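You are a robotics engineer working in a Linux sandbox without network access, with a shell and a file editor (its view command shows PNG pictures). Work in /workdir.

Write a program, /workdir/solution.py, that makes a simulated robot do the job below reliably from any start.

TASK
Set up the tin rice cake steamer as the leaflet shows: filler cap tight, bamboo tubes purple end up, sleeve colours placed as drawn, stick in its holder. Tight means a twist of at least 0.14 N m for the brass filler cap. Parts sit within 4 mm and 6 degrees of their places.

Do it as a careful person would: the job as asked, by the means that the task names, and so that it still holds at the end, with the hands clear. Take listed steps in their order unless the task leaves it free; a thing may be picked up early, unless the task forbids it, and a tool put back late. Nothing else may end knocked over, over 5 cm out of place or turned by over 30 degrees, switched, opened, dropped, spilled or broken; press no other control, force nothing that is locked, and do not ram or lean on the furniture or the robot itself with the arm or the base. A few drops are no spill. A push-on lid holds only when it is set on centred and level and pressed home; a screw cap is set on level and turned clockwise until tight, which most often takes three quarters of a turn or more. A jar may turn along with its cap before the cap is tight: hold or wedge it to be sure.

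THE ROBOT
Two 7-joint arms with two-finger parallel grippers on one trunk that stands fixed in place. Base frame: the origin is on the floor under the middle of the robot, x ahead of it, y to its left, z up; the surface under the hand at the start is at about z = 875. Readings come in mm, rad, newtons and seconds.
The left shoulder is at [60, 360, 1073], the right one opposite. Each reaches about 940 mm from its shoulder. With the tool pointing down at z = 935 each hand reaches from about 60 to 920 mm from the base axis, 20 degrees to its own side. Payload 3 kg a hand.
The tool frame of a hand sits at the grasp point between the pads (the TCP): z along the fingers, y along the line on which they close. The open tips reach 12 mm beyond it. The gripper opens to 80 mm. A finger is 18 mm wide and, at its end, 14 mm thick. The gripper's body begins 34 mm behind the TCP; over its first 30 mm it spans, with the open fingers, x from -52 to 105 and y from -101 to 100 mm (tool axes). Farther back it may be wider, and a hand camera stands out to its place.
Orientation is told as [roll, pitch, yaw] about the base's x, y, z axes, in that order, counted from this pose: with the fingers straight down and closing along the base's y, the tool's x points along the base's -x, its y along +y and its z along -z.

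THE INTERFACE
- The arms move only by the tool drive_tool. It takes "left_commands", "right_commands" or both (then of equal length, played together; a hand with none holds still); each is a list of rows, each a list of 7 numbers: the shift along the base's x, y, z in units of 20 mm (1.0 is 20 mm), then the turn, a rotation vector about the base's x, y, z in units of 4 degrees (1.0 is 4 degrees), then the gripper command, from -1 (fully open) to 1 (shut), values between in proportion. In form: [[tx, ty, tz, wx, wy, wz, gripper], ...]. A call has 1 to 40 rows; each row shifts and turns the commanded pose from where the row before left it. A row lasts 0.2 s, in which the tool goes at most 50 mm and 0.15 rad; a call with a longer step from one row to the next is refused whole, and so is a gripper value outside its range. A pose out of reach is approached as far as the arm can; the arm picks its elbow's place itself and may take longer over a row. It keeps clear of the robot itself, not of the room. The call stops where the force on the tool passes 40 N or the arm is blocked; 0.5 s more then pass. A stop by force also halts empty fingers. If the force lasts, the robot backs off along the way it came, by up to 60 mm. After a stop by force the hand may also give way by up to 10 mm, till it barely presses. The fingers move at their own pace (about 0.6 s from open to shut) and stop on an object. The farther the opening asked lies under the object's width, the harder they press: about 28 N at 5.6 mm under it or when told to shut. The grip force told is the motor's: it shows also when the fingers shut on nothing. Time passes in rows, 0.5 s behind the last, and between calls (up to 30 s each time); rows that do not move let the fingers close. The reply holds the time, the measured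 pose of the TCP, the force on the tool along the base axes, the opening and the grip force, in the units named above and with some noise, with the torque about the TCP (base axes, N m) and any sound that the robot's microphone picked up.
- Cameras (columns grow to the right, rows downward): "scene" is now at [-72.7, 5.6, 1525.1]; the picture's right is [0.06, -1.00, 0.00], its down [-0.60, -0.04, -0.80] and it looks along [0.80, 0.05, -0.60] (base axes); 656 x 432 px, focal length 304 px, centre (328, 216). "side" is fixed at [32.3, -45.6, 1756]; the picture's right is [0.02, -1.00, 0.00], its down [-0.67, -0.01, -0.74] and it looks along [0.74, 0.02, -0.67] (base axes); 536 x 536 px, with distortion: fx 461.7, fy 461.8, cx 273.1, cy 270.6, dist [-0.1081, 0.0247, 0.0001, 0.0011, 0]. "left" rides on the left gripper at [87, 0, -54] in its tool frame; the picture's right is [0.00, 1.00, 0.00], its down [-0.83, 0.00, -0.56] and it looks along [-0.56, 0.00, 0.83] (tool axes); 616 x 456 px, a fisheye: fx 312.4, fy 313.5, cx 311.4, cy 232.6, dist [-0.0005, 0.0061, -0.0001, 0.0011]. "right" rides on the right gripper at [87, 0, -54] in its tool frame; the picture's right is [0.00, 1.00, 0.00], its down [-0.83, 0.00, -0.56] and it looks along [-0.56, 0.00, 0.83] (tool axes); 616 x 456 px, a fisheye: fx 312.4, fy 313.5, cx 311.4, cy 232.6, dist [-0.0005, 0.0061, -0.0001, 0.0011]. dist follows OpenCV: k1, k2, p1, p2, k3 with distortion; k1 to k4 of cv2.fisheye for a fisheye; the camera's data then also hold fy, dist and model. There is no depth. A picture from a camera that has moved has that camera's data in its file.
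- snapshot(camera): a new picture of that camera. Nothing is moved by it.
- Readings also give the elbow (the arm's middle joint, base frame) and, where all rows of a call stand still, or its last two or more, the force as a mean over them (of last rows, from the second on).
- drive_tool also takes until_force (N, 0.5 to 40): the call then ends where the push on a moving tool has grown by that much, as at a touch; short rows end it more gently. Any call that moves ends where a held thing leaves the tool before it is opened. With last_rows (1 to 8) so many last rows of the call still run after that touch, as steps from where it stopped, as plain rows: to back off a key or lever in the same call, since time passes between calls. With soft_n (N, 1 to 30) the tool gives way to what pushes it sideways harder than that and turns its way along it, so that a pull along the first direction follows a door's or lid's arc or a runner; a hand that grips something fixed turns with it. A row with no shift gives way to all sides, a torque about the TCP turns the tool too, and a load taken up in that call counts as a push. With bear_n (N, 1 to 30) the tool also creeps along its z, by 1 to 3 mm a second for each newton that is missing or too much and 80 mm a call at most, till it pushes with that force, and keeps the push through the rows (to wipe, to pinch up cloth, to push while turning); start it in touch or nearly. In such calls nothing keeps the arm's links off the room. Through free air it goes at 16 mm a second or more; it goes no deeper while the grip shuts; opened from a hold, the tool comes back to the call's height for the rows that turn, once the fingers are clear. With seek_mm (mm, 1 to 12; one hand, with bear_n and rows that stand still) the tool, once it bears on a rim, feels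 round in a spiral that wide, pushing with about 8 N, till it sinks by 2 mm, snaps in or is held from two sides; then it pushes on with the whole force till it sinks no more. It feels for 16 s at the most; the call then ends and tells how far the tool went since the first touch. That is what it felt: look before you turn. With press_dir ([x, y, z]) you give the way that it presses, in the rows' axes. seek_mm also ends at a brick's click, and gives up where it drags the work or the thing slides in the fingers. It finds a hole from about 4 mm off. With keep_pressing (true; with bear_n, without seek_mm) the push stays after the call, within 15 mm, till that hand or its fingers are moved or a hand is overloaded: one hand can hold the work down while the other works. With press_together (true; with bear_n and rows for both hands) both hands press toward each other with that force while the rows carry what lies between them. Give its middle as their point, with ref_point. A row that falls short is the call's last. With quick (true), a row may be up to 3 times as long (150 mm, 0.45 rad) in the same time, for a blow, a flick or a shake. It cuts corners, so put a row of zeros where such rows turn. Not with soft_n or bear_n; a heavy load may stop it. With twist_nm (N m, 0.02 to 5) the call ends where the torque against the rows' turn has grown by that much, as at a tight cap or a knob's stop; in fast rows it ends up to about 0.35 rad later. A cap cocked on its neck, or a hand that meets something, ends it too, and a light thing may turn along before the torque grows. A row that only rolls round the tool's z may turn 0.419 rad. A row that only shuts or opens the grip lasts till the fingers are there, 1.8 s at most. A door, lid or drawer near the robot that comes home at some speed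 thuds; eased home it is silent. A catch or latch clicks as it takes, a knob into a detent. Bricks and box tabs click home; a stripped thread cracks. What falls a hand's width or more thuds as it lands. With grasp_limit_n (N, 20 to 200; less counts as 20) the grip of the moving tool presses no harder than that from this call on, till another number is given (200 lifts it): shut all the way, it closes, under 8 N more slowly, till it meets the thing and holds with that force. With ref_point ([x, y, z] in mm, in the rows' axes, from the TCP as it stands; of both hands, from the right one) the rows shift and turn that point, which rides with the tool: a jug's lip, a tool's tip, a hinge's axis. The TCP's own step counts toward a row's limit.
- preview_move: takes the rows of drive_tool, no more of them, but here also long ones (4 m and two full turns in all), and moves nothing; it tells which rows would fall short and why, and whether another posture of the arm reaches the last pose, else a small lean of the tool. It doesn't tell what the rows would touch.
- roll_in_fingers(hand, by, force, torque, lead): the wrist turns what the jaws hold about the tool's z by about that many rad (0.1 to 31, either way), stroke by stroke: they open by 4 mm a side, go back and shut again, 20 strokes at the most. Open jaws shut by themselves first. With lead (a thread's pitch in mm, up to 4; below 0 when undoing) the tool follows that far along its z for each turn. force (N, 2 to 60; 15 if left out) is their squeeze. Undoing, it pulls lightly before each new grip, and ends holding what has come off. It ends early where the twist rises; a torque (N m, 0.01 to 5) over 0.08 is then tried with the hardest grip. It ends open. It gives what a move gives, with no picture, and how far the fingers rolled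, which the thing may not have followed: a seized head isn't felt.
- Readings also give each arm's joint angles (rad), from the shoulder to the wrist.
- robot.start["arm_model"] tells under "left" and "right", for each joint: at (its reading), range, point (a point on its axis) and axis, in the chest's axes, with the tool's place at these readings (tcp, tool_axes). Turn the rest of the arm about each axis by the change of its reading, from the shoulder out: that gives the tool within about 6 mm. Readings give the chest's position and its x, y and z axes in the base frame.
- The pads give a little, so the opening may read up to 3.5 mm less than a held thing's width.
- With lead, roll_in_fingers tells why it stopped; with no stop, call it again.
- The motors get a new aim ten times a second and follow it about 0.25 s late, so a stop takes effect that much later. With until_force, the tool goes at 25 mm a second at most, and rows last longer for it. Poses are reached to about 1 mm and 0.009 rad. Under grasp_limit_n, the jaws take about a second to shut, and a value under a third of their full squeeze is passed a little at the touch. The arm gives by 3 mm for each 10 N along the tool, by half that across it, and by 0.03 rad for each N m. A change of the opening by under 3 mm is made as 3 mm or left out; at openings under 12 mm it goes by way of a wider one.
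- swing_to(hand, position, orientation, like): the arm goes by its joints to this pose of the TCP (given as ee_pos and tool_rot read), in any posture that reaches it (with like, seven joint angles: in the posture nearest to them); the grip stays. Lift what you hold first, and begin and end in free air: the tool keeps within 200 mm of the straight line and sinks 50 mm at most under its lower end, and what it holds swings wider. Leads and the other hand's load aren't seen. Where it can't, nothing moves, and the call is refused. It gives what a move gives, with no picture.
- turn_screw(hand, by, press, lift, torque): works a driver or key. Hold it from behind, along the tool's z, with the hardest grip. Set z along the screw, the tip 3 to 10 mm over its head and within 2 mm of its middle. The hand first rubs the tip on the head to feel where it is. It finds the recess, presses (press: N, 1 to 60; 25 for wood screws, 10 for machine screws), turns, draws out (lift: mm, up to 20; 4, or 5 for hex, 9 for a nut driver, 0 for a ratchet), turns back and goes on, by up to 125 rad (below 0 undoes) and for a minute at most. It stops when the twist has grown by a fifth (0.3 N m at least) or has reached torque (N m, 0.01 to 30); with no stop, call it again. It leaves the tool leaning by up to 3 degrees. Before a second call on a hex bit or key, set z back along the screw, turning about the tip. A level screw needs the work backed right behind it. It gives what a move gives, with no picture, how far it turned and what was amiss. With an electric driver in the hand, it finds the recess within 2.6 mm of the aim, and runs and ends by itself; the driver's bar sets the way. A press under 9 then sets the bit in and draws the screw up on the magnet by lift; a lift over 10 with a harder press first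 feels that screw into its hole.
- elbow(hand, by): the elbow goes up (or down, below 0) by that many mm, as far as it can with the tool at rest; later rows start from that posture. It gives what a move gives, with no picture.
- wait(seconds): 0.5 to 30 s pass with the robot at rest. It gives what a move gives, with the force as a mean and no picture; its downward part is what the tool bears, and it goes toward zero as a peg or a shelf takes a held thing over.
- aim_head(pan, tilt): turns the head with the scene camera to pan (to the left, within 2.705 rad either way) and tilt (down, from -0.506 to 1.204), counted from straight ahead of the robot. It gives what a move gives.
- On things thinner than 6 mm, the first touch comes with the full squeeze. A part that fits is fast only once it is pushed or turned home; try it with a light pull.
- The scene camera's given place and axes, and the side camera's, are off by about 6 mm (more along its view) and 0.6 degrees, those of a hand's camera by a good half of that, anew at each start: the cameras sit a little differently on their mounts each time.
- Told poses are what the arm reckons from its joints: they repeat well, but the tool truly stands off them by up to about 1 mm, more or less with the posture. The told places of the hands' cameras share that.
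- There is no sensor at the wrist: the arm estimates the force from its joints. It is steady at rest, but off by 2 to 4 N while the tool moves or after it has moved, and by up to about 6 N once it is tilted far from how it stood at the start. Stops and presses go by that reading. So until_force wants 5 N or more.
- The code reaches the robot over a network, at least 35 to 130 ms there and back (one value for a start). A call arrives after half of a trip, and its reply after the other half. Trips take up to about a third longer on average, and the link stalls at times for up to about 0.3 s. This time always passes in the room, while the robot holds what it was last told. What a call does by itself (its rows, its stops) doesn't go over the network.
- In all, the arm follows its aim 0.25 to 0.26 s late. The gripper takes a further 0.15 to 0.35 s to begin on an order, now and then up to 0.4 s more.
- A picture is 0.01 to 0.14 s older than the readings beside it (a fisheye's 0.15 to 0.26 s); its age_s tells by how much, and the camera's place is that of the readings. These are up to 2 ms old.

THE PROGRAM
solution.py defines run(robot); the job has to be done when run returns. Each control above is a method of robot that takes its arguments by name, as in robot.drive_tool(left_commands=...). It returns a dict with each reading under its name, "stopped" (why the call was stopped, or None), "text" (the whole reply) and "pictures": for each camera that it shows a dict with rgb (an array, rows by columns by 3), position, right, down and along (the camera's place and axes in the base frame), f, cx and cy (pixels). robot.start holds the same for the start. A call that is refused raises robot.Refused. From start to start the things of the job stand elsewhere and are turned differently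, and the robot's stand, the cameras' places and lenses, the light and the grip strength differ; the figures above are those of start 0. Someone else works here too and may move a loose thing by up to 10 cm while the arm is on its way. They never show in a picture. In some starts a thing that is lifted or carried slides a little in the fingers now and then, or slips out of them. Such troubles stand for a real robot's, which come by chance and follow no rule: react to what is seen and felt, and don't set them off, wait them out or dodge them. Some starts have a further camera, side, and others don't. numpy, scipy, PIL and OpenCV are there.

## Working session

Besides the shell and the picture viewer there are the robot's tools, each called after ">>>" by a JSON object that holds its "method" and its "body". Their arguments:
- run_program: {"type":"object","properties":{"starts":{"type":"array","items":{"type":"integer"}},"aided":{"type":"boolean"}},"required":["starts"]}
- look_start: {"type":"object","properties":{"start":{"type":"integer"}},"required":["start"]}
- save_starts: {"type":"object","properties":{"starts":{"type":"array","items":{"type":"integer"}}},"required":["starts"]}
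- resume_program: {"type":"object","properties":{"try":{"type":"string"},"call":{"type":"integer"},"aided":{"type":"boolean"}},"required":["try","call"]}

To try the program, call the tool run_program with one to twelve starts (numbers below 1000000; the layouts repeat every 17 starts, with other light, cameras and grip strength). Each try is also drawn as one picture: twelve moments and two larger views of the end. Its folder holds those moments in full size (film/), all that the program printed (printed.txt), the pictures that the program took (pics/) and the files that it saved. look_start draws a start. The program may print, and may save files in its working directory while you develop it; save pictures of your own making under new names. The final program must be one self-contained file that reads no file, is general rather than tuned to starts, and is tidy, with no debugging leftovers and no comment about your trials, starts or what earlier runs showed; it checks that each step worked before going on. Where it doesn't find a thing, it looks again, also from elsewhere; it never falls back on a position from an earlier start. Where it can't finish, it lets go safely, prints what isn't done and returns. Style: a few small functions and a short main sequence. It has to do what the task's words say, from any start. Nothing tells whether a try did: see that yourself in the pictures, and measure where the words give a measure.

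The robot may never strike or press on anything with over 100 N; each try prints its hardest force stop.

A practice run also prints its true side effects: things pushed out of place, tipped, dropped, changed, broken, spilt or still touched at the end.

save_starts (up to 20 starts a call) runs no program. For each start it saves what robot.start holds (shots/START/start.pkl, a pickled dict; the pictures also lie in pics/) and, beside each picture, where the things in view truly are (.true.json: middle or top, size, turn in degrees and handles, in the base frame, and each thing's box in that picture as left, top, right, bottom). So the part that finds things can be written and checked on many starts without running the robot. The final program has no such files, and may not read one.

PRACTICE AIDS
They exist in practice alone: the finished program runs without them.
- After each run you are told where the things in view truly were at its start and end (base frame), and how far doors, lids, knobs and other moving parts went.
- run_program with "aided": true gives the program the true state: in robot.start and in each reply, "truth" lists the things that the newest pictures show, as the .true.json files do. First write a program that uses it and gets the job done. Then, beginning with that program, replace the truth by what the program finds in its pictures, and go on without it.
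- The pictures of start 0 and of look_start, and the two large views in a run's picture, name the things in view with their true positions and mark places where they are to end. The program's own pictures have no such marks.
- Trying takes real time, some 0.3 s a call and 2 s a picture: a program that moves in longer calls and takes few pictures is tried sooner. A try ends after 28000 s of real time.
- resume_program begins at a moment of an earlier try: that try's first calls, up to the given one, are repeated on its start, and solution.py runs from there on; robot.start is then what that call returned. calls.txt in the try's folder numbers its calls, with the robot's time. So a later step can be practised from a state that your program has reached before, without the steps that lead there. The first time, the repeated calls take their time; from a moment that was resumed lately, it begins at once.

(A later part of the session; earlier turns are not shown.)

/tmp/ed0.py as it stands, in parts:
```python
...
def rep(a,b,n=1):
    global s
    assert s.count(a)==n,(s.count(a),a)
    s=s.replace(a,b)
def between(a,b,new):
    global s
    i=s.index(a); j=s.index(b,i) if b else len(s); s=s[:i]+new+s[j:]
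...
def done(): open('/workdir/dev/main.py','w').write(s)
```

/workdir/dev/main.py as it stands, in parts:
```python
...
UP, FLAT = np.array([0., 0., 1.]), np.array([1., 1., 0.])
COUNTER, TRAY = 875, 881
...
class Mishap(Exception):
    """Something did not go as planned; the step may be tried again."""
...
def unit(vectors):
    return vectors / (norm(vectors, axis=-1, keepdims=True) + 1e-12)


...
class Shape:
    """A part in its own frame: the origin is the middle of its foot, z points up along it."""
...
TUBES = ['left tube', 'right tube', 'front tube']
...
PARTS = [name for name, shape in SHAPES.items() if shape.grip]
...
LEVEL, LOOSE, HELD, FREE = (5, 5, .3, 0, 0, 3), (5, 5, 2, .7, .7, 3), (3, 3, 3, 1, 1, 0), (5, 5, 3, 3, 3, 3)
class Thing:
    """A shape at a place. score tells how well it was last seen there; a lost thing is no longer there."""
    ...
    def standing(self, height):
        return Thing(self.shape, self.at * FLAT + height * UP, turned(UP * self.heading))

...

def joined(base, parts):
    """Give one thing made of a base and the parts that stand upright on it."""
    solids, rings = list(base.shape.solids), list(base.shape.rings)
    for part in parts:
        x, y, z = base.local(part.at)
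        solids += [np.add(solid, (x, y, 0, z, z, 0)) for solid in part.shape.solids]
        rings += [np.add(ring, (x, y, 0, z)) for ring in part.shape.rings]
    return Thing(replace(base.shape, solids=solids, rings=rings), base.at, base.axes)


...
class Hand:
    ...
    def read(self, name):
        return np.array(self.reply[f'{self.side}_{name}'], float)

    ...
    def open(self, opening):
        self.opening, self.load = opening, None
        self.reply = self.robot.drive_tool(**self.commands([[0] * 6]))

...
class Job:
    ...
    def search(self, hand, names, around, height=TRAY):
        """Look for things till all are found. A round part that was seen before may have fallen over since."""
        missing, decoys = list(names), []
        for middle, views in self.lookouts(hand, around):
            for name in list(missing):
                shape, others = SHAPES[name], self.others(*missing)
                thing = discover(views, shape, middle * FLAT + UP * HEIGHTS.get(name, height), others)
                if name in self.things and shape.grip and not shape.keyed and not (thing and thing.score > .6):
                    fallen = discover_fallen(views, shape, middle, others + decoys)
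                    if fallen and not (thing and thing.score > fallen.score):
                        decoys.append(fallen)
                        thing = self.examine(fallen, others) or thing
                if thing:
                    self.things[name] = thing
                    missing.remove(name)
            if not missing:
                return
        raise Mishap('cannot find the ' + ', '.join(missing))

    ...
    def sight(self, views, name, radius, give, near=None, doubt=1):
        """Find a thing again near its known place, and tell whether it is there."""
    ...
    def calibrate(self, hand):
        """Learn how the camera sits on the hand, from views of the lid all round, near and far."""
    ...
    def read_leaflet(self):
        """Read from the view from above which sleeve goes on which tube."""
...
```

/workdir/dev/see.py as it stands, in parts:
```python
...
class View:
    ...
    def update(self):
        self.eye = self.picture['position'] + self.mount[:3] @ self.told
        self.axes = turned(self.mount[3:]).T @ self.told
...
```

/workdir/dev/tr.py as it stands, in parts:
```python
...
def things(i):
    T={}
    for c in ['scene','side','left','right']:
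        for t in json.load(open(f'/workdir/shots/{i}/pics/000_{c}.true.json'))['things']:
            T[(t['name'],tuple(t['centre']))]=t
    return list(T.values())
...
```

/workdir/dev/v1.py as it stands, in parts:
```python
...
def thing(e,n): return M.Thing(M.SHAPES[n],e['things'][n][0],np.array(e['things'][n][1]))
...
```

```bash
cd /workdir; sed -n 660,1060p dev/main.py
```

```text
    def sight(self, views, name, radius, give, near=None, doubt=1):
        """Find a thing again near its known place, and tell whether it is there."""
        near, others = near or self.things[name], self.others(name, 'boiler')
        poses = [Thing(near.shape, near.at, turned(turn) @ near.axes) for turn in near.shape.play]
        found = list(filter(None, (detect(views, [pose], radius, give, others, doubt) for pose in poses)))
        merits = [thing.score - .02 * norm(turn_between(near.axes, thing.axes)) for thing in found]
        if found:
            self.things[name] = best_first(found, merits)[0]
        return bool(found)

    def calibrate(self, hand):
        """Learn how the camera sits on the hand, from views of the lid all round, near and far."""
        lid = self.things['lid'] = self.things['lid'].standing(TRAY)
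        ahead = bearing(lid.at - hand.shoulder)
        views = [self.look_at(hand, lid.at, ahead + side, distance)
                 for side, distance in ((55, 270), (0, 360), (-55, 270), (-20, 170))]
        fit(views, lid, (30, 30, .3, 0, 0, 10), self.others('lid'),
            reaches=(14, 12, 10, 8, 6, 6, 4, 3, 2.5, 2.5), mount_give=(3, 3, 3, .35, .35, .35))
        if min(view.likeness(lid) for view in views) < LID.least:
            hand.mount[:] = 0
            raise Mishap('the views of the lid do not agree')

    def survey(self):
        self.search(self.left, ['boiler', 'leaflet'], np.array([700, 280, 0]))
        self.search(self.right, PARTS, np.array([700, -180, 0]))
        self.calibrate(self.right)
        self.calibrate(self.left)
        tubes = sorted((self.things[name] for name in TUBES), key=lambda tube: -tube.at[1])
        self.things.update(zip(TUBES, tubes))
        holes = [thing.at[:2] for thing in (*tubes, self.things['stick'])]
        line = np.linspace(holes[0] + 10 * unit(holes[0] - holes[-1]), holes[-1], 8)
        rack = Shape([(*at, 26, 0, 28, 0) for at in holes], bulk=[(*at, 32, 0, 28, 0) for at in line])
        self.things['rack'] = Thing(rack, TRAY * UP)
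        self.spare = self.things['lid'].at.copy()

    def read_leaflet(self):
        """Read from the view from above which sleeve goes on which tube."""
        view = self.look_at(self.left, self.things['leaflet'].at, 0, 170, lean=20)
        if not self.sight([view], 'leaflet', 20, (5, 5, 5, 3, 3, 3)):
            self.search(self.left, ['leaflet'], self.things['boiler'].at + (0, 150, 0))
            raise Mishap('the drawing is not where it was')
        colours = []
        for at in SOCKETS:
            ring = view.project(self.things['leaflet'].point((*SCALE * at, 0) + polar(7.4, np.arange(0, 360, 10))))
            hue = cv2.cvtColor(sample(view.rgb, ring[None]).mean(1, keepdims=True), cv2.COLOR_RGB2HSV)[0, 0, 0]
            colours.append(min(SLEEVES, key=lambda colour: abs(wrapped(hue - np.mean(COLOURS[colour], 0)[0]))))
        if len(set(colours)) < len(SOCKETS):
            raise Mishap('cannot make out the colours')
        self.seats.update({colour + ' sleeve': (tube, (0, 0, 24)) for colour, tube in zip(colours, TUBES)})

    def refresh(self):
        """Check that the loose parts are where they were, and search for those that are not."""
        loose = {name: self.things[name] for name in PARTS if name not in self.fitted}
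        view = self.look_at(self.right, np.mean([thing.at for thing in loose.values()], 0) * FLAT + TRAY * UP, 0, 400)
        for name, thing in loose.items():
            thing.lost = thing.lost or (thing.at[2] < TRAY + 50 and not self.sight([view], name, 8, LEVEL))
            self.things[name] = thing
        for name, thing in loose.items():
            if thing.lost:
                self.search(self.left if thing.at[1] > self.spare[1] + 60 else self.right, [name], thing.at)

    def measure_boiler(self):
        views = [self.look_at(self.left, self.things['boiler'].at + 100 * UP, heading, 270) for heading in (30, -70)]
        if not self.sight(views, 'boiler', 14, LEVEL, self.things['boiler'].standing(COUNTER)):
            self.search(self.left, ['boiler'], self.things['boiler'].at)
            raise Mishap('the boiler has moved')

    def follow_lid(self):
        """Let the boiler and all that is fitted to it go with the lid."""
        self.things['boiler'] = Thing(BOILER, self.things['lid'].at, self.things['lid'].axes).standing(COUNTER)
        for name in ('lid', 'pipe', 'holder', *self.fitted):
            self.things[name] = self.seat(name)

    def inspect(self):
        """Give views of the steamer from two sides, and see where it stands now."""
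        point = self.things['boiler'].at + 130 * UP
        views = [self.look_at(self.left, point, heading, 290, lean=12) for heading in (20, -25)]
        if self.fitted:
            self.follow_lid()
            steamer = joined(self.things['lid'], [self.things[name] for name in self.fitted[1:]])
            if not self.sight(views, 'lid', 12, LEVEL, steamer, doubt=.6):
                self.search(self.left, ['lid'], steamer.at, steamer.at[2])
            self.follow_lid()
        return views

    def in_place(self, name):
        """Look whether a part sits in its place."""
        if not self.sight(self.inspect(), name, 10, LOOSE, self.seat(name), doubt=.6):
            return False
        thing, seat = self.things[name], self.seat(name)
        off, askew = thing.middle - seat.middle, abs(wrapped(thing.heading - seat.heading)) * thing.shape.keyed
        return norm(off[:2]) < (8 if name == 'stick' else 5) and abs(off[2]) < 3 and max(thing.tilt, askew) < 6

    # -- handling things

    def grips(self, hand, thing, aslant=False):
        """List the poses in which the hand may take a thing, the better first. Aslant, it can be tipped upright."""
        height, width, leans = thing.shape.grip
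        at = thing.point(height * UP)
        if thing.shape is LID:
            at = thing.point((*SOCKETS[2], height))
            return [(at, (wrapped(thing.heading + side), lean)) for lean in leans for side in (-90, 90)]
        if thing.lying:
            way, shares = bearing(thing.axes[:, 2]), (1, .55, .2) if thing.shape is TUBE and not aslant else (1,)
            points = [thing.point(share * height * UP) + UP * max(0, 16.5 - width / 2) for share in shares]
            attitudes = [(-48, 0)] if aslant else list(product((0, 15, -15, -30, -45), (0, 180)))
            poses = [(at, (hand.unwound(at, way + back), lean)) for at in points for lean, back in attitudes]
            return [pose for pose in poses if hand.allows(*pose)]
        return [(at, (heading, lean)) for lean in leans for heading in hand.headings(at)]

    def rate(self, hand, thing, others, aslant=False):
        """Rate the best of the poses in which the hand may take a thing."""
        grips, opening = self.grips(hand, thing, aslant), thing.shape.grip[1] + 14
        return max((hand.merit(*grip, 60, others, opening) for grip in grips), default=-50)

    def make_room(self, hand, name):
        """If it is the sleeves that hem a part in, move them away, the nearer first, till there is room."""
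        thing = self.things[name]
        sleeves = [other for other in PARTS if other.endswith('sleeve') and other not in self.fitted]
        for sleeve in sorted(sleeves, key=lambda other: norm(self.things[other].middle - thing.middle)):
            if self.rate(hand, thing, self.others(name)) > 3 or self.rate(hand, thing, self.others(name, *sleeves)) < 2:
                return
            if not self.things[sleeve].lying:
                helper = self.nearer(self.things[sleeve].at)
                self.pick(helper, sleeve)
                self.set_aside(helper, sleeve, SIDING)

    def check_load(self, hand, view):
        """See how the load sits in the fingers, and make sure that it has not slid too far out of them."""
        thing = hand.load
        thing.at, thing.axes = refind_held(view, thing, hand.at, hand.axes[:, 1])
        hand.carry(thing)
        if thing.local(hand.at)[2] > thing.shape.grip[0] + 8:
            raise Mishap('it has slid too far in the fingers')

    def pick(self, hand, name, aslant=False):
        """Take a part after a close look at it, lift it and see how it sits."""
        if not name.endswith('sleeve'):
            self.make_room(hand, name)
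        thing = self.things[name]
        width = thing.shape.grip[1]
        at, attitude = self.choose(hand, self.grips(hand, thing, aslant), 60, self.others(name), width + 14)
        hand.open(width + 14)
        self.travel(hand, at + 55 * UP, attitude)
        if not self.sight([hand.look()], name, 14, LOOSE):
            thing.lost = True
            raise Mishap('it is no longer there')
        at = self.things[name].point(thing.local(at))
        turn = turn_between(thing.axes, self.things[name].axes)[2] * (thing.shape.keyed or thing.lying)
        thing = self.things[name]
        hand.move(at + 35 * UP, (attitude[0] + turn, attitude[1]))
        if hand.move(at, step=8, until_force=8) and hand.at[2] > at[2] + 6:
            raise Mishap('the fingers met something')
        hand.grip(width)
        hand.carry(thing)
        hand.origin = thing.at, hand.attitude
        hand.move(hand.at + 45 * UP, step=15)
        self.check_load(hand, hand.look())

    def release(self, hand):
        hand.open(hand.load.shape.grip[1] + 12)
        hand.move(hand.at + 60 * UP, step=15, rest=1)

    def put_down(self, hand, at, attitude):
        for nudge in NUDGES:
            self.travel(hand, at + nudge + 38 * UP, attitude)
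            hand.move(at + nudge - 18 * UP, step=3, until_force=6)
            if hand.at[2] < at[2] + 14:
                return self.release(hand)
        raise Mishap('it came down on something')

    def set_aside(self, hand, name, places=RELAY):
        """Stand the load on a free spot near where the lid lay, which both hands reach."""
        others, spots = self.others(name), self.spare + places
        gaps = np.array([min(60, *(thing.distance(at[None]) for thing in others)) for at in spots])
        merits = gaps - .01 * norm(places - places.mean(0), axis=1)
        stances = [pose for at in best_first(spots[gaps > 28], merits[gaps > 28])[:3] for pose in hand.stances(at)]
        self.put_down(hand, *self.choose(hand, stances, 50, others, SHAPES[name].grip[1] + 12))
        self.things[name] = self.things[name].standing(TRAY)

    def lay_aside(self, name):
        """Carry a lying part to where the lid lay, and lay it so that there is room to take it aslant."""
        shape, others, options, merits = SHAPES[name], self.others(name), [], []
        hand, taker = self.nearer(self.things[name].point(UP * shape.grip[0])), self.nearer(self.spare)
        self.pick(hand, name)
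        toward = bearing(taker.shoulder - self.spare)
        for offset, turn in product(grid(30, 15) * (.5, 1, 0), range(-180, 180, 15)):
            thing = laid(shape, self.spare + offset, toward + turn)
            heading = hand.unwound(thing.at, hand.attitude[0] + toward + turn - bearing(hand.load.axes[:, 2]))
            pose = hand.placing(thing.at, (heading, hand.attitude[1]))
            if hand.allows(*pose) and hand.room(*pose, others) > 2:
                options.append(pose)
                merits.append(self.rate(taker, thing, others, aslant=True) - .02 * (norm(offset) + abs(turn)))
        self.put_down(hand, *self.choose(hand, best_first(options, merits), 50, others, shape.grip[1] + 12))
        thing = self.things[name]
        found = self.examine(laid(shape, thing.middle * FLAT + TRAY * UP, bearing(thing.axes[:, 2])), others)
        if not found:
            thing.lost = True
            raise Mishap('it has rolled away')
        self.things[name] = found

    def take_fallen(self, name):
        """Take a fallen part so that it can be tipped upright, and give the hand that holds it."""
        hand = self.nearer(self.spare)
        for _ in range(4):
            thing = self.things[name]
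            if norm(thing.middle - self.spare) < 70 and self.rate(hand, thing, self.others(name), aslant=True) > 2:
                self.pick(hand, name, aslant=True)
                return hand
            self.lay_aside(name)
        raise Mishap('there is no room to stand it up')

    def fetch(self, name):
        """Bring a part into the hand that is to put it in, and give that hand."""
        hand, thing = self.right if name == 'stick' else self.left, self.things[name]
        far = hand.span(thing.at) > max(hand.span(self.spare) + 10, self.right.span(thing.at))
        if thing.lying and name == 'stick':
            return self.take_fallen(name)
        if thing.lying:
            self.set_aside(self.take_fallen(name), name)
        elif far and name not in ('lid', 'stick'):
            self.pick(self.right, name)
            self.set_aside(self.right, name)
        self.pick(hand, name)
        return hand

    def take_aim(self, hand, name, heading):
        """Look at the load and its base from the side. Give the mouth of its place, and the heading to go in with."""
        base, thing, seat = self.seats[name][0], hand.load, self.seat(name)
        depth = thing.shape.entry[0]
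        aside = min((polar(50, heading + side) for side in (-90, 90)), key=lambda way: way @ (seat.at - hand.shoulder))
        if name == 'lid':
            aside = polar(CAMERA[0], heading) + polar(50, seat.heading)
        self.travel(hand, *hand.upright(seat.at + (depth + 12) * UP + aside, heading))
        view = hand.look()
        self.check_load(hand, view)
        if not self.sight([view], base, 8, LOOSE if base in TUBES else LEVEL, doubt=.5):
            raise Mishap(f'the {base} is not where it was')
        seat = self.seat(name)
        mouth = seat.at + depth * self.things[base].axes[:, 2]
        return mouth, hand.matching(seat) if thing.shape.keyed else heading

    def insert(self, hand, name):
        """Lower the load into its place and let go; on a miss, try a little off."""
        shape, seat, others = SHAPES[name], self.seat(name), self.others(name, self.seats[name][0])
        depth, slide = shape.entry
        options = [hand.upright(seat.at, hand.matching(seat))] if shape.keyed else hand.stances(seat.at + slide * UP)
        _, (heading, _) = self.choose(hand, options, depth - slide + 12, others, shape.grip[1] + 12)
        for nudge in NUDGES:
            mouth, heading = self.take_aim(hand, name, heading)
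            hand.move(*hand.upright(mouth + nudge + 10 * UP, heading))
            goal = hand.at - (10 + depth - slide) * UP
            touched = hand.move(goal if slide else goal - 9 * UP, step=3, until_force=9 if name == 'lid' else 6)
            if (touched or slide) and hand.at[2] < goal[2] + min(4, depth / 2):
                if name == 'stick':
                    hand.move(hand.at + UP)     # eases the pressure, which would make it lean in its holder
                return self.release(hand)
            hand.move(hand.upright(mouth + nudge + 12 * UP, heading)[0], step=10)
        raise Mishap('it does not go in')

    def clear_hands(self):
        """Put back what is held, let go and lift the hands."""
        self.robot.wait(seconds=1.5)
        for hand in (self.left, self.right):
            with tolerated('While putting it back'):
                if hand.load:
                    self.put_down(hand, *hand.placing(*hand.origin))
            if hand.load:
                hand.load.lost = True
            hand.open(max(hand.opening, min(80, hand.read('width') + 12)))
            with tolerated('While lifting the hand'):
                if hand.at[2] < 1160:
                    hand.move(hand.at + 50 * UP, step=10, until_force=15)

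    # -- the steps

    def install(self, name):
        if norm((self.things[name].at - self.seat(name).at) * FLAT) > 30 or not self.in_place(name):
            if name == 'lid':
                self.measure_boiler()
            self.refresh()
            self.insert(self.fetch(name), name)
            if not self.in_place(name):
                raise Mishap('it is not in its place')
        self.fitted.append(name)
        self.follow_lid()

    @contextmanager
    def boiler_held(self):
        """Keep the boiler from turning: the right hand holds it by the stick's holder till the left one is clear."""
        hand, other, attitude = self.right, self.left, (self.things['boiler'].heading + 50, 45)
        view = self.look_at(hand, self.things['holder'].at, attitude[0], 210, lean=20)
        if not self.sight([view], 'holder', 8, LEVEL, doubt=.6):
            raise Mishap('the holder is not where it was')
        at = self.things['holder'].at - polar(4, attitude[0]) - 14 * UP
        back = at - 80 * tool_axes(attitude)[:, 2]
        hand.open(36)
        self.travel(hand, back, attitude)
        try:
            if hand.move(at, step=8, until_force=10):
                raise Mishap('the fingers met the boiler')
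            hand.grip(17)
            yield
        finally:
            other.open(max(38, other.opening))
            other.move(other.at + 60 * UP * (other.at[2] < 1100), step=15, rest=1)
            hand.open(36)
            hand.move(back, step=15)

    def twist(self):
        """Turn on in small steps and give the mean torque on the cap, as the difference that letting go makes."""
        hand, torques = self.left, []
        for _ in range(6):
            hand.move(hand.at, hand.attitude - (2, 0), rest=0, twist_nm=1)
            torques.append(hand.read('wrist_torque')[2])
        hand.open(38)
        hand.move(hand.at, rest=4)
        return np.mean(torques) - hand.read('wrist_torque')[2]

    def screw_down(self, at):
        """Turn the cap stroke by stroke, till it has twice in a row borne more than the torque asked for."""
        hand, torques = self.left, [0]
        for _ in range(20):
            if hand.move(at, STROKE[0], step=8, turn=8, rest=2, until_force=10 if hand.at[2] > at[2] + 10 else 25):
                raise Mishap('the fingers met something')
            hand.grip(CAP.grip[1])
            if torques[-1] > .1 or hand.move(at - .7 * UP, STROKE[1], rest=1, twist_nm=.3):
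                torques.append(self.twist())
                if min(torques[-2:]) > TIGHT:
                    return
            else:
                hand.open(38)
        raise Mishap('it does not get tight')

    def tighten(self):
        with self.boiler_held():
            self.left.open(38)
            self.travel(self.left, self.things['cap'].at + 85 * UP, STROKE[0], alone=False)
            if not self.sight([self.left.look()], 'lid', 8, LEVEL, doubt=.5):
                raise Mishap('the lid is not where it was')
            at = self.seat('pipe').at + 21 * UP
            self.left.move(at + 30 * UP)
            self.screw_down(at)
        self.seats['cap'] = ('pipe', (0, 0, -11))
        if not self.in_place('cap'):
            raise Mishap('it is not screwed down')

    def attempt(self, title, step, *arguments):
        """Carry out a step, beginning it anew after a mishap, and tell whether it was done."""
        for count in range(TRIES):
            try:
                if count and self.fitted:
                    self.inspect()
                step(*arguments)
                return True
            except (Mishap, self.robot.Refused) as mishap:
                print(f'{title}: {mishap}')
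                self.clear_hands()
        return False


def steps(job):
    yield 'find the parts', job.survey
    yield 'read the leaflet', job.read_leaflet
    yield 'put on the lid', job.install, 'lid'
    yield 'put on the cap', job.install, 'cap'
    yield 'tighten the cap', job.tighten
    for name in (*TUBES, *(name for name in job.seats if name.endswith('sleeve')), 'stick'):
        yield f'put in the {name}', job.install, name


def run(robot):
    job = Job(robot)
    for title, *step in steps(job):
        if not job.attempt(title, *step):
            print(f'Not done: {title}, and all that follows it.')
            break
    else:
        print('The steamer is set up.')
    for hand in (job.left, job.right):
        with tolerated('While clearing the hands'):
            job.park(hand)
```

```bash
cd /workdir; cat dev/mc.py; cat dev/ed0.py; cat dev/build dev/buildtip; cat dev/tail.py; cat dev/tip.py
```

```text
"""Geometry-only Monte Carlo: the mover shifts one loose part; can every part still be fetched?"""
import sys,json,glob,pickle,numpy as np,collections,io,contextlib
import main as M
from main import *
from multiprocessing import Pool
class R:
    Refused=KeyError
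    start=pickle.load(open('/workdir/shots/0/start.pkl','rb'))
def move(self,to,attitude=None,**k):
    if attitude is not None: self.attitude=np.array(attitude,float)
    self.at,self.axes=np.array(to,float),tool_axes(self.attitude)
    if self.load: self.load.at,self.load.axes=self.at+self.axes@self.hold.at,self.axes@self.hold.axes
    return False
def opn(self,o): self.opening,self.load=o,None; self.reply={**self.reply,self.side+'_width':o}
def grip(self,w): opn(self,w)
Hand.move=move; Hand.open=opn; Hand.grip=grip; Hand.look=lambda s:None; Hand.relax=lambda s:None
Hand.reaches=lambda s,h,l,a: max(s.stretch(h,a),s.stretch(l,a))<712
Job.sight=lambda *a,**k:True; Job.check_load=lambda *a:None
Job.travel=lambda s,h,to,att,alone=True: h.move(to,att)
Job.make_way=lambda *a:None
LAY={}
for f in sorted(glob.glob('/workdir/runs/04[24]_*/log.json')):
    k=int(f.split('start')[1].split('/')[0])%17
    L=json.load(open(f)); e=[e for e in L if 'rack' in e['things'] and 'read_leaflet' in e['caller']]
    if e and 'start67' not in f or '044' in f: LAY[k]=e[0]['things']
def world(k):
    j=Job(R()); T=LAY[k]
    for n,(at,ax) in T.items():
        if n!='rack': j.things[n]=Thing(SHAPES[n],at,np.array(ax))
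    tubes=[j.things[n] for n in TUBES]
    holes=[t.at[:2] for t in (*tubes,j.things['stick'])]
    line=np.linspace(holes[0]+10*unit(holes[0]-holes[-1]),holes[-1],8)
    j.things['rack']=Thing(Shape([(*at,26,0,28,0) for at in holes],bulk=[(*at,32,0,28,0) for at in line]),TRAY*UP)
    j.spare=j.things['lid'].at.copy()
    j.seats.update({c+' sleeve':(t,(0,0,24)) for c,t in zip(('yellow','blue','red'),TUBES)})
    u=unit((tubes[0].at-tubes[2].at)*FLAT); j.tray=Thing(LID,j.spare-118*u,turned(UP*(bearing(u)-90)))
    j.things['lid']=j.seat('lid'); j.fitted=['lid']; j.follow_lid()
    return j
def shift(j,name,rng):
    t=j.things[name]; r=t.shape.solids[0][2]
    for _ in range(300):
        at=t.at+polar(rng.uniform(50,100),rng.uniform(0,360)); l=j.tray.local(at)
        pts=np.array([at+UP*z for z in (5,20)])
        if abs(l[0])<96-r and abs(l[1])<216-r and all(o.distance(pts)>r+(-6 if o is j.things['rack'] else 2) for o in j.others(name)):
            t.at=at; return True
ORDER=['cap',*TUBES,'yellow sleeve','blue sleeve','red sleeve','stick']
def one(seed):
    rng=np.random.default_rng(seed); k=int(rng.choice(list(LAY))); j=world(k)
    when,who=CASES[seed%len(CASES)]
    if who=='any': who=str(rng.choice(list(SLEEVES)))+' sleeve'
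    n0=[0]; sa=Job.set_aside
    for name in ORDER:
        try:
            if name==when:
                if who=='relay':
                    j.pick(j.right,name); j.set_aside(j.right,name); shift(j,name,rng); moved=name
                else: shift(j,who,rng); moved=who
                where=j.tray.local(j.things[moved].at)[:2].round()
            with contextlib.redirect_stdout(io.StringIO()):
                h=j.fetch(name)
        except Mishap as m: return (when,CASES[seed%len(CASES)][1]),f'{name}: {m}',seed,k,locals().get('where')
        h.load=None; j.fitted.append(name); j.follow_lid()
        for hand in (j.left,j.right): hand.move(hand.home,(0,0))
    return (when,CASES[seed%len(CASES)][1]),None,seed,k,None
CASES=[('cap','cap'),('cap','any'),('cap','relay'),('left tube','any'),('left tube','relay'),('yellow sleeve','any'),('yellow sleeve','relay')]
if __name__=='__main__':
    if len(sys.argv)>2: CASES[:]=[CASES[i] for i in eval(sys.argv[2])]
    C=collections.Counter(); F=collections.defaultdict(list)
    with Pool(2) as p:
        for case,err,seed,k,where in p.imap_unordered(one,range(int(sys.argv[1]))):
            C[case]+=1
            if err: F[case,err].append((seed,k,where is not None and where.tolist()))
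    print(len(LAY),dict(C))
    for k,v in F.items(): print(k,len(v),v[:12])
s=open('/workdir/dev/main.py').read()
def rep(a,b,n=1):
    global s
    assert s.count(a)==n,(s.count(a),a)
    s=s.replace(a,b)
def between(a,b,new):
    global s
    i=s.index(a); j=s.index(b,i) if b else len(s); s=s[:i]+new+s[j:]
import atexit,sys
def done(): open('/workdir/dev/main.py','w').write(s)
#!/bin/sh
cd /workdir; cat dev/main.py dev/tail.py > solution.py; dev/py -c "import solution" && wc -l dev/main.py
#!/bin/sh
cd /workdir; (cat dev/main.py dev/tail.py; echo "SEED = ${1:-0}"; cat dev/tip.py) > solution.py; dev/py -c "import solution" && wc -l dev/main.py


# ---- dev logging
import sys, time, json, pickle, traceback
np.set_printoptions(precision=1, suppress=True, linewidth=200)
_D = dict(truth=[], n=0, job=None, looks=[])
_HALF = {'lid': 17, 'cap': 16, 'tube': 75, 'sleeve': 35, 'stick': 87.5}
def _kind(shape):
    for n, s in SHAPES.items():
        if s is shape: return n.split()[-1]
    return 'rim'
def _err(thing):
    k = _kind(thing.shape); T = [t for t in _D['truth'] if k in t['name']]
    if not T or k not in (*_HALF, 'boiler'): return ''
    mid = thing.point(UP * _HALF.get(k, 60)); t = min(T, key=lambda t: norm(mid - t['centre']))
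    return f"ERR {mid - t['centre']} tt {t['tilt']}" + (f" dyaw {wrapped(thing.heading - (t['yaw'] or 0) - 90):.1f}" if thing.shape.keyed else '')
_look = Hand.look
def look(self):
    r = self.robot.snapshot(camera=self.side); _D['truth'] = r.get('truth', []); _D['n'] += 1
    v = View(r['pictures'][self.side], self.mount); v.n = _D['n']
    _D['looks'].append(dict(n=v.n, hand=self.side, cam=list(map(float, v.picture['position'])), mount=self.mount.tolist(), tcp=self.at.tolist(), att=self.attitude.tolist(), caller=[f.name for f in traceback.extract_stack()[-5:-1]],
        things={n: (t.at.tolist(), t.axes.tolist()) for n, t in _D['job'].things.items()}, truth=[{k: t.get(k) for k in ('name', 'centre', 'yaw', 'tilt', 'foot_top_z')} for t in _D['truth']]))
    json.dump(_D['looks'], open('log.json', 'w'))
    return v
Hand.look = look
_detect = detect
def detect(views, poses, radius, give, others=(), doubt=1):
    shape = poses[0].shape; least = shape.least * doubt; t0 = time.process_time(); around = poses[0].at
    thing = _detect(views, poses, radius, give, others, -9)
    score = thing.score if thing else 0
    print(f"   SEE {_kind(shape)} #{views[0].n} {_D['job'] and [h.side for h in (_D['job'].left, _D['job'].right) if h.mount is views[0].mount][0]} r{radius} {score:.2f}{'' if score >= least else ' LOW'} by {sys._getframe(2).f_code.co_name}", thing and f"{thing.at} d{thing.at - around if radius < 30 else ''} tilt {thing.tilt:.1f} {_err(thing)}", f'{time.process_time() - t0:.1f}s')
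    return thing if score >= least else None
_move = Hand.move
def move(self, to, attitude=None, **k):
    try: return _move(self, to, attitude, **k)
    finally:
        st = self.reply['stopped']
        if any(w in self.reply['text'].lower() for w in ('thud', 'crack', 'click', 'sound', 'hear')): print('   SOUND', [l for l in self.reply['text'].split('\n') if any(w in l.lower() for w in ('thud', 'crack', 'click', 'sound', 'hear'))])
        if st or 'out of reach' in self.reply['text'] or norm(self.read('ee_pos') - to) > 1.6:
            print('   STOP' if st else '   SHORT', self.side, sys._getframe(1).f_code.co_name, self.read('ee_pos'), 'to', np.array(to), self.attitude, 'F', self.read('ft_force'), 'w', self.read('width'), (st or '')[:45], '' if st else self.reply[self.side + '_joint angles'])
Hand.move = move
def reaches(self, high, low, attitude):
    rows = self.plan(high, np.array(attitude, float), 80, 15) + [[*(low - high) / 20, 0, 0, 0]]
    text = self.robot.preview_move(**self.commands(rows))['text']
    if 'fall short' in text: print('   PREVIEW', self.side, low, np.array(attitude), text[text.index('('):][:110])
    return 'fall short' not in text
Hand.reaches = reaches
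_relax = Hand.relax
def relax(self):
    j = self.reply[self.side + '_joint angles']; _relax(self)
    if abs(j - self.posture)[[0, 2]].sum() > 1.2: print('   POSTURE', self.side, j[:3], self.reply[self.side + '_joint angles'][:3], self.at, self.attitude)
Hand.relax = relax
def _wrap(name, after):
    f = getattr(Job, name)
    def g(self, *a, **k):
        try: r = f(self, *a, **k)
        except Mishap as m: print(f'  MISHAP {name}: {m}'); raise
        after(self, r, *a); return r
    setattr(Job, name, g)
_wrap('check_load', lambda j, r, h, v: print(f"   LOAD {_kind(h.load.shape)} #{v.n} {h.side} {v.likeness(h.load)[0]:.2f} tcp in thing {h.load.local(h.at) @ turned(UP * (h.attitude[0] - h.load.heading))} tilt {h.load.tilt:.1f} w {h.read('width')}", _err(h.load)))
_wrap('choose', lambda j, r, h, o, rise, things, op: print('   CHOOSE', h.side, r[0], np.array(r[1]), f'room {h.room(*r, things, op):.1f} stretch {h.stretch(r[0] + rise * UP, r[1]):.0f}'))
_wrap('calibrate', lambda j, r, h: print('   MOUNT', h.side, h.mount * [1, 1, 1, 10, 10, 10], j.things['lid'].at, _err(j.things['lid'])))
_wrap('twist', lambda j, r: print(f'   TORQUE {r:.2f}', j.left.attitude))
_wrap('read_leaflet', lambda j, r: print('   COLOURS', [(n, s[0]) for n, s in j.seats.items() if 'sleeve' in n]))
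_attempt = Job.attempt
def attempt(self, title, *a):
    _D['job'] = self; print('STEP', title, max(h.reply['clock'] for h in (self.left, self.right)), f'cpu {time.process_time():.0f}'); return _attempt(self, title, *a)
Job.attempt = attempt
_run = run
def run(robot):
    out = sys.stdout; sys.stdout = open('out.txt', 'w', buffering=1)
    try: _run(robot)
    except Exception: traceback.print_exc(file=sys.stdout)
    sys.stdout = out; lines = [l.strip() for l in open('out.txt')]
    print([l[:70] for l in lines if l[:4] in ('put ', 'tigh', 'find', 'read', 'Not ', 'The ', 'Whil')][-6:], lines[-1][:100])


# ---- dev: drop parts on purpose
_fetch = Job.fetch
_tip = dict(todo=None, rng=None)
def fetch(self, name):
    if _tip['todo'] is None:
        rng = _tip['rng'] = np.random.default_rng(int(abs(self.robot.start['left_ee_pos'][0]) * 10) + SEED)
        _tip['todo'] = {'cap', str(rng.choice(TUBES)), str(rng.choice(list(SLEEVES))) + ' sleeve', 'stick'}
    if name in _tip['todo']:
        _tip['todo'].remove(name); rng = _tip['rng']; hand = self.right
        self.pick(hand, name)
        tilt = {'cap': -65, 'stick': -15}.get(name, -40 if 'sleeve' in name else -20)
        for _ in range(500):
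            spot = self.spare + (rng.uniform(-50, 40), rng.uniform(-50, 70), 0)
            heading = bearing(spot - hand.shoulder) + rng.uniform(-110, 110)
            at, att = hand.upright(spot + 40 * UP, heading)
            if all(hand.merit(at - 30 * UP, (att[0], att[1] + t), 120, self.others(name), 80) > 5 for t in (0, tilt / 2, tilt)): break
        at, att = hand.upright(spot + 40 * UP, heading)
        self.travel(hand, at, att)
        hand.move(hand.at, (att[0], att[1] + tilt))
        hand.move(hand.at - (15 if name == 'cap' else 30) * UP, step=10)
        thing = hand.load; hand.open(80); thing.lost = True
        self.robot.wait(seconds=3); _D['truth'] = self.robot.snapshot(camera='scene').get('truth', [])
        print('  TIPPED', name, spot, [(t['centre'], t['tilt']) for t in _D['truth'] if name.split()[-1] in t['name'] and (t.get('tilt') or 0) > 20])
        raise Mishap('dropped on purpose')
    return _fetch(self, name)
Job.fetch = fetch
```

```bash
cd /workdir; dev/py - <<'EOF'
exec(open('/workdir/dev/ed0.py').read())
rep('''            if not missing:
                return
        raise Mishap('cannot find the ' ''','''            if not missing:
                return views
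        raise Mishap('cannot find the ' ''')
between('''        self.search(self.right, PARTS, np.array([700, -180, 0]))''','''    def read_leaflet(self):''','''        views = self.search(self.right, PARTS, np.array([700, -180, 0]))
        self.calibrate(self.right)
        self.calibrate(self.left)
        self.spare = self.things['lid'].at.copy()
        for name in PARTS:
            self.sight(views, name, 10, LOOSE, self.things[name].standing(TRAY))
        tubes = sorted((self.things[name] for name in TUBES), key=lambda tube: -tube.at[1])
        self.things.update(zip(TUBES, tubes), rack=rack_under(tubes, self.things['stick']))

''')
rep('''def joined(base, parts):''','''def rack_under(tubes, stick):
    """Give the rack in which the tubes, from left to right, and the stick stand."""
    holes = [thing.at[:2] for thing in (*tubes, stick)]
    line = holes[0] + np.outer(np.linspace(-18, 165, 12), unit(holes[2] - holes[0]))
    return Thing(Shape([(*at, 26, 0, 28, 0) for at in holes], bulk=[(*at, 27, 0, 28, 0) for at in line]), TRAY * UP)


def joined(base, parts):''')
done()
EOF
dev/py - <<'EOF'
s=open('/workdir/dev/mc.py').read()
a=s.index("    holes=[t.at[:2]"); b=s.index("    j.spare=j.things['lid']")
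s=s[:a]+"    j.things['rack']=rack_under(tubes,j.things['stick'])\n"+s[b:]
s=s.replace("r+(-6 if o is j.things['rack'] else 2)","r+(0 if o is j.things['rack'] else 2)")
open('/workdir/dev/mc.py','w').write(s)
EOF
dev/build; awk 'length>120' dev/main.py; time dev/py dev/mc.py 60 "[0]"
```

```text
1046 dev/main.py
17 {('cap', 'cap'): 60}
real	2m42.960s
user	4m41.362s
sys	0m40.735s
```

```bash
cd /workdir; time dev/py dev/mc.py 180 "[1,2,3,4,5,6]"
```

```text
17 {('cap', 'any'): 30, ('cap', 'relay'): 30, ('left tube', 'any'): 30, ('left tube', 'relay'): 30, ('yellow sleeve', 'any'): 30, ('yellow sleeve', 'relay'): 30}
real	6m28.701s
user	11m11.106s
sys	1m37.495s
```

>>> {"method": "run_program", "body": {"starts": [83,84], "aided": true}}

```text
start 83: the program ran to its end; ended at 899 s after 499 calls; force stops 0; side effects: none; picture: runs/047_start83/film.png
truly, at the start (base frame, mm): tin steamer boiler middle [667.0, 196.0, 935.0], turned -94.0 degrees; tin nozzle lid middle [696.0, -56.0, 898.0], turned -54.0 degrees; bamboo tube middle [754.0, -205.0, 956.0], turned -89.0 degrees; cloth grip sleeve middle [652.0, -244.0, 916.0], turned -89.0 degrees; bamboo tube middle [756.0, -261.0, 956.0], turned -89.0 degrees; cloth grip sleeve middle [654.0, -308.0, 916.0], turned -89.0 degrees; bamboo tube middle [757.0, -317.0, 956.0], turned -89.0 degrees; cloth grip sleeve middle [651.0, -180.0, 916.0], turned -89.0 degrees; push stick middle [756.0, -364.0, 969.0], turned -89.0 degrees; brass filler cap middle [658.0, -362.0, 897.0], turned -89.0 degrees; ice block middle [861.0, 138.0, 896.0], turned -180.0 degrees; steamer parts tray middle [699.0, -174.0, 892.0], turned -89.0 degrees; ice block middle [885.0, 90.0, 896.0], turned -180.0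 degrees; ice tub middle [885.0, 115.0, 890.0], turned -180.0 degrees; melamine bowl middle [885.0, 275.0, 903.0], turned -180.0 degrees; ice block middle [909.0, 138.0, 896.0], turned -180.0 degrees
truly, at the end (base frame, mm): tin steamer boiler middle [667.0, 195.0, 935.0], turned -95.0 degrees; tin nozzle lid middle [667.0, 196.0, 990.0], turned -96.0 degrees; bamboo tube middle [693.0, 238.0, 1058.0], turned 8.0 degrees; cloth grip sleeve middle [618.0, 200.0, 1042.0], turned -56.0 degrees; bamboo tube middle [683.0, 148.0, 1058.0], turned 25.0 degrees; cloth grip sleeve middle [684.0, 149.0, 1042.0], turned -12.0 degrees; bamboo tube middle [617.0, 201.0, 1058.0], turned 23.0 degrees; cloth grip sleeve middle [693.0, 239.0, 1042.0], turned -67.0 degrees; push stick middle [599.0, 127.0, 987.0], turned -46.0 degrees; brass filler cap middle [722.0, 190.0, 1000.0], turned 178.0 degrees; steamer leaflet middle [689.0, 568.0, 1008.0], turned -88.0 degrees; steamer parts tray middle [699.0, -174.0, 892.0], turned -89.0 degrees
truly, parts that move: bowl cabinet left drawer slides from 0 (shut) to 328 (open) mm: 0 at the start, 0 to 0 on the way, 0 at the end; bowl cabinet right drawer slides from 0 (shut) to 328 (open) mm: 0 at the start, 0 to 0 on the way, 0 at the end; ice crusher lid turns from 0 (shut) to 110 (open) degrees: -0 at the start, -0 to -0 on the way, -0 at the end
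['The steamer is set up.'] The steamer is set up.

start 84: the program ran to its end; ended at 472 s after 258 calls; force stops 0; side effects: none; picture: runs/047_start84/film.png
truly, at the start (base frame, mm): tin steamer boiler middle [703.0, 236.0, 935.0], turned -87.0 degrees; tin nozzle lid middle [690.0, -12.0, 898.0], turned -55.0 degrees; bamboo tube middle [745.0, -163.0, 956.0], turned -90.0 degrees; cloth grip sleeve middle [642.0, -199.0, 916.0], turned -90.0 degrees; bamboo tube middle [745.0, -219.0, 956.0], turned -90.0 degrees; cloth grip sleeve middle [642.0, -263.0, 916.0], turned -90.0 degrees; bamboo tube middle [745.0, -275.0, 956.0], turned -90.0 degrees; cloth grip sleeve middle [642.0, -135.0, 916.0], turned -90.0 degrees; push stick middle [743.0, -321.0, 969.0], turned -90.0 degrees; brass filler cap middle [645.0, -317.0, 897.0], turned -90.0 degrees; steamer parts tray middle [690.0, -130.0, 892.0], turned -90.0 degrees
truly, at the end (base frame, mm): tin steamer boiler middle [735.0, 286.0, 935.0], turned -88.0 degrees; tin nozzle lid middle [687.0, -14.0, 898.0], turned -55.0 degrees; bamboo tube middle [745.0, -163.0, 956.0], turned -90.0 degrees; cloth grip sleeve middle [642.0, -199.0, 916.0], turned -90.0 degrees; bamboo tube middle [745.0, -219.0, 956.0], turned -90.0 degrees; cloth grip sleeve middle [642.0, -263.0, 916.0], turned -90.0 degrees; bamboo tube middle [745.0, -275.0, 956.0], turned -90.0 degrees; cloth grip sleeve middle [642.0, -135.0, 916.0], turned -90.0 degrees; push stick middle [745.0, -321.0, 968.0], turned -90.0 degrees; brass filler cap middle [645.0, -317.0, 897.0], turned -90.0 degrees; steamer leaflet middle [691.0, 600.0, 1008.0], turned -92.0 degrees; steamer parts tray middle [690.0, -130.0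, 892.0], turned -90.0 degrees
truly, parts that move: bowl cabinet left drawer slides from 0 (shut) to 328 (open) mm: 0 at the start, 0 to 0 on the way, 0 at the end; ice crusher lid turns from 0 (shut) to 110 (open) degrees: -0 at the start, -0 to -0 on the way, -0 at the end; bowl cabinet right drawer slides from 0 (shut) to 328 (open) mm: 0 at the start, 0 to 0 on the way, 0 at the end
['put on the lid: there is no room for the left hand', 'put on the lid: there is no room for the left hand', 'put on the lid: there is no room for the left hand', 'put on the lid: there is no room for the left hand', 'put on the lid: there is no room for the left hand', 'Not done: put on the lid, and all that follows it.'] Not done: put on the lid, and all that follows it.
```

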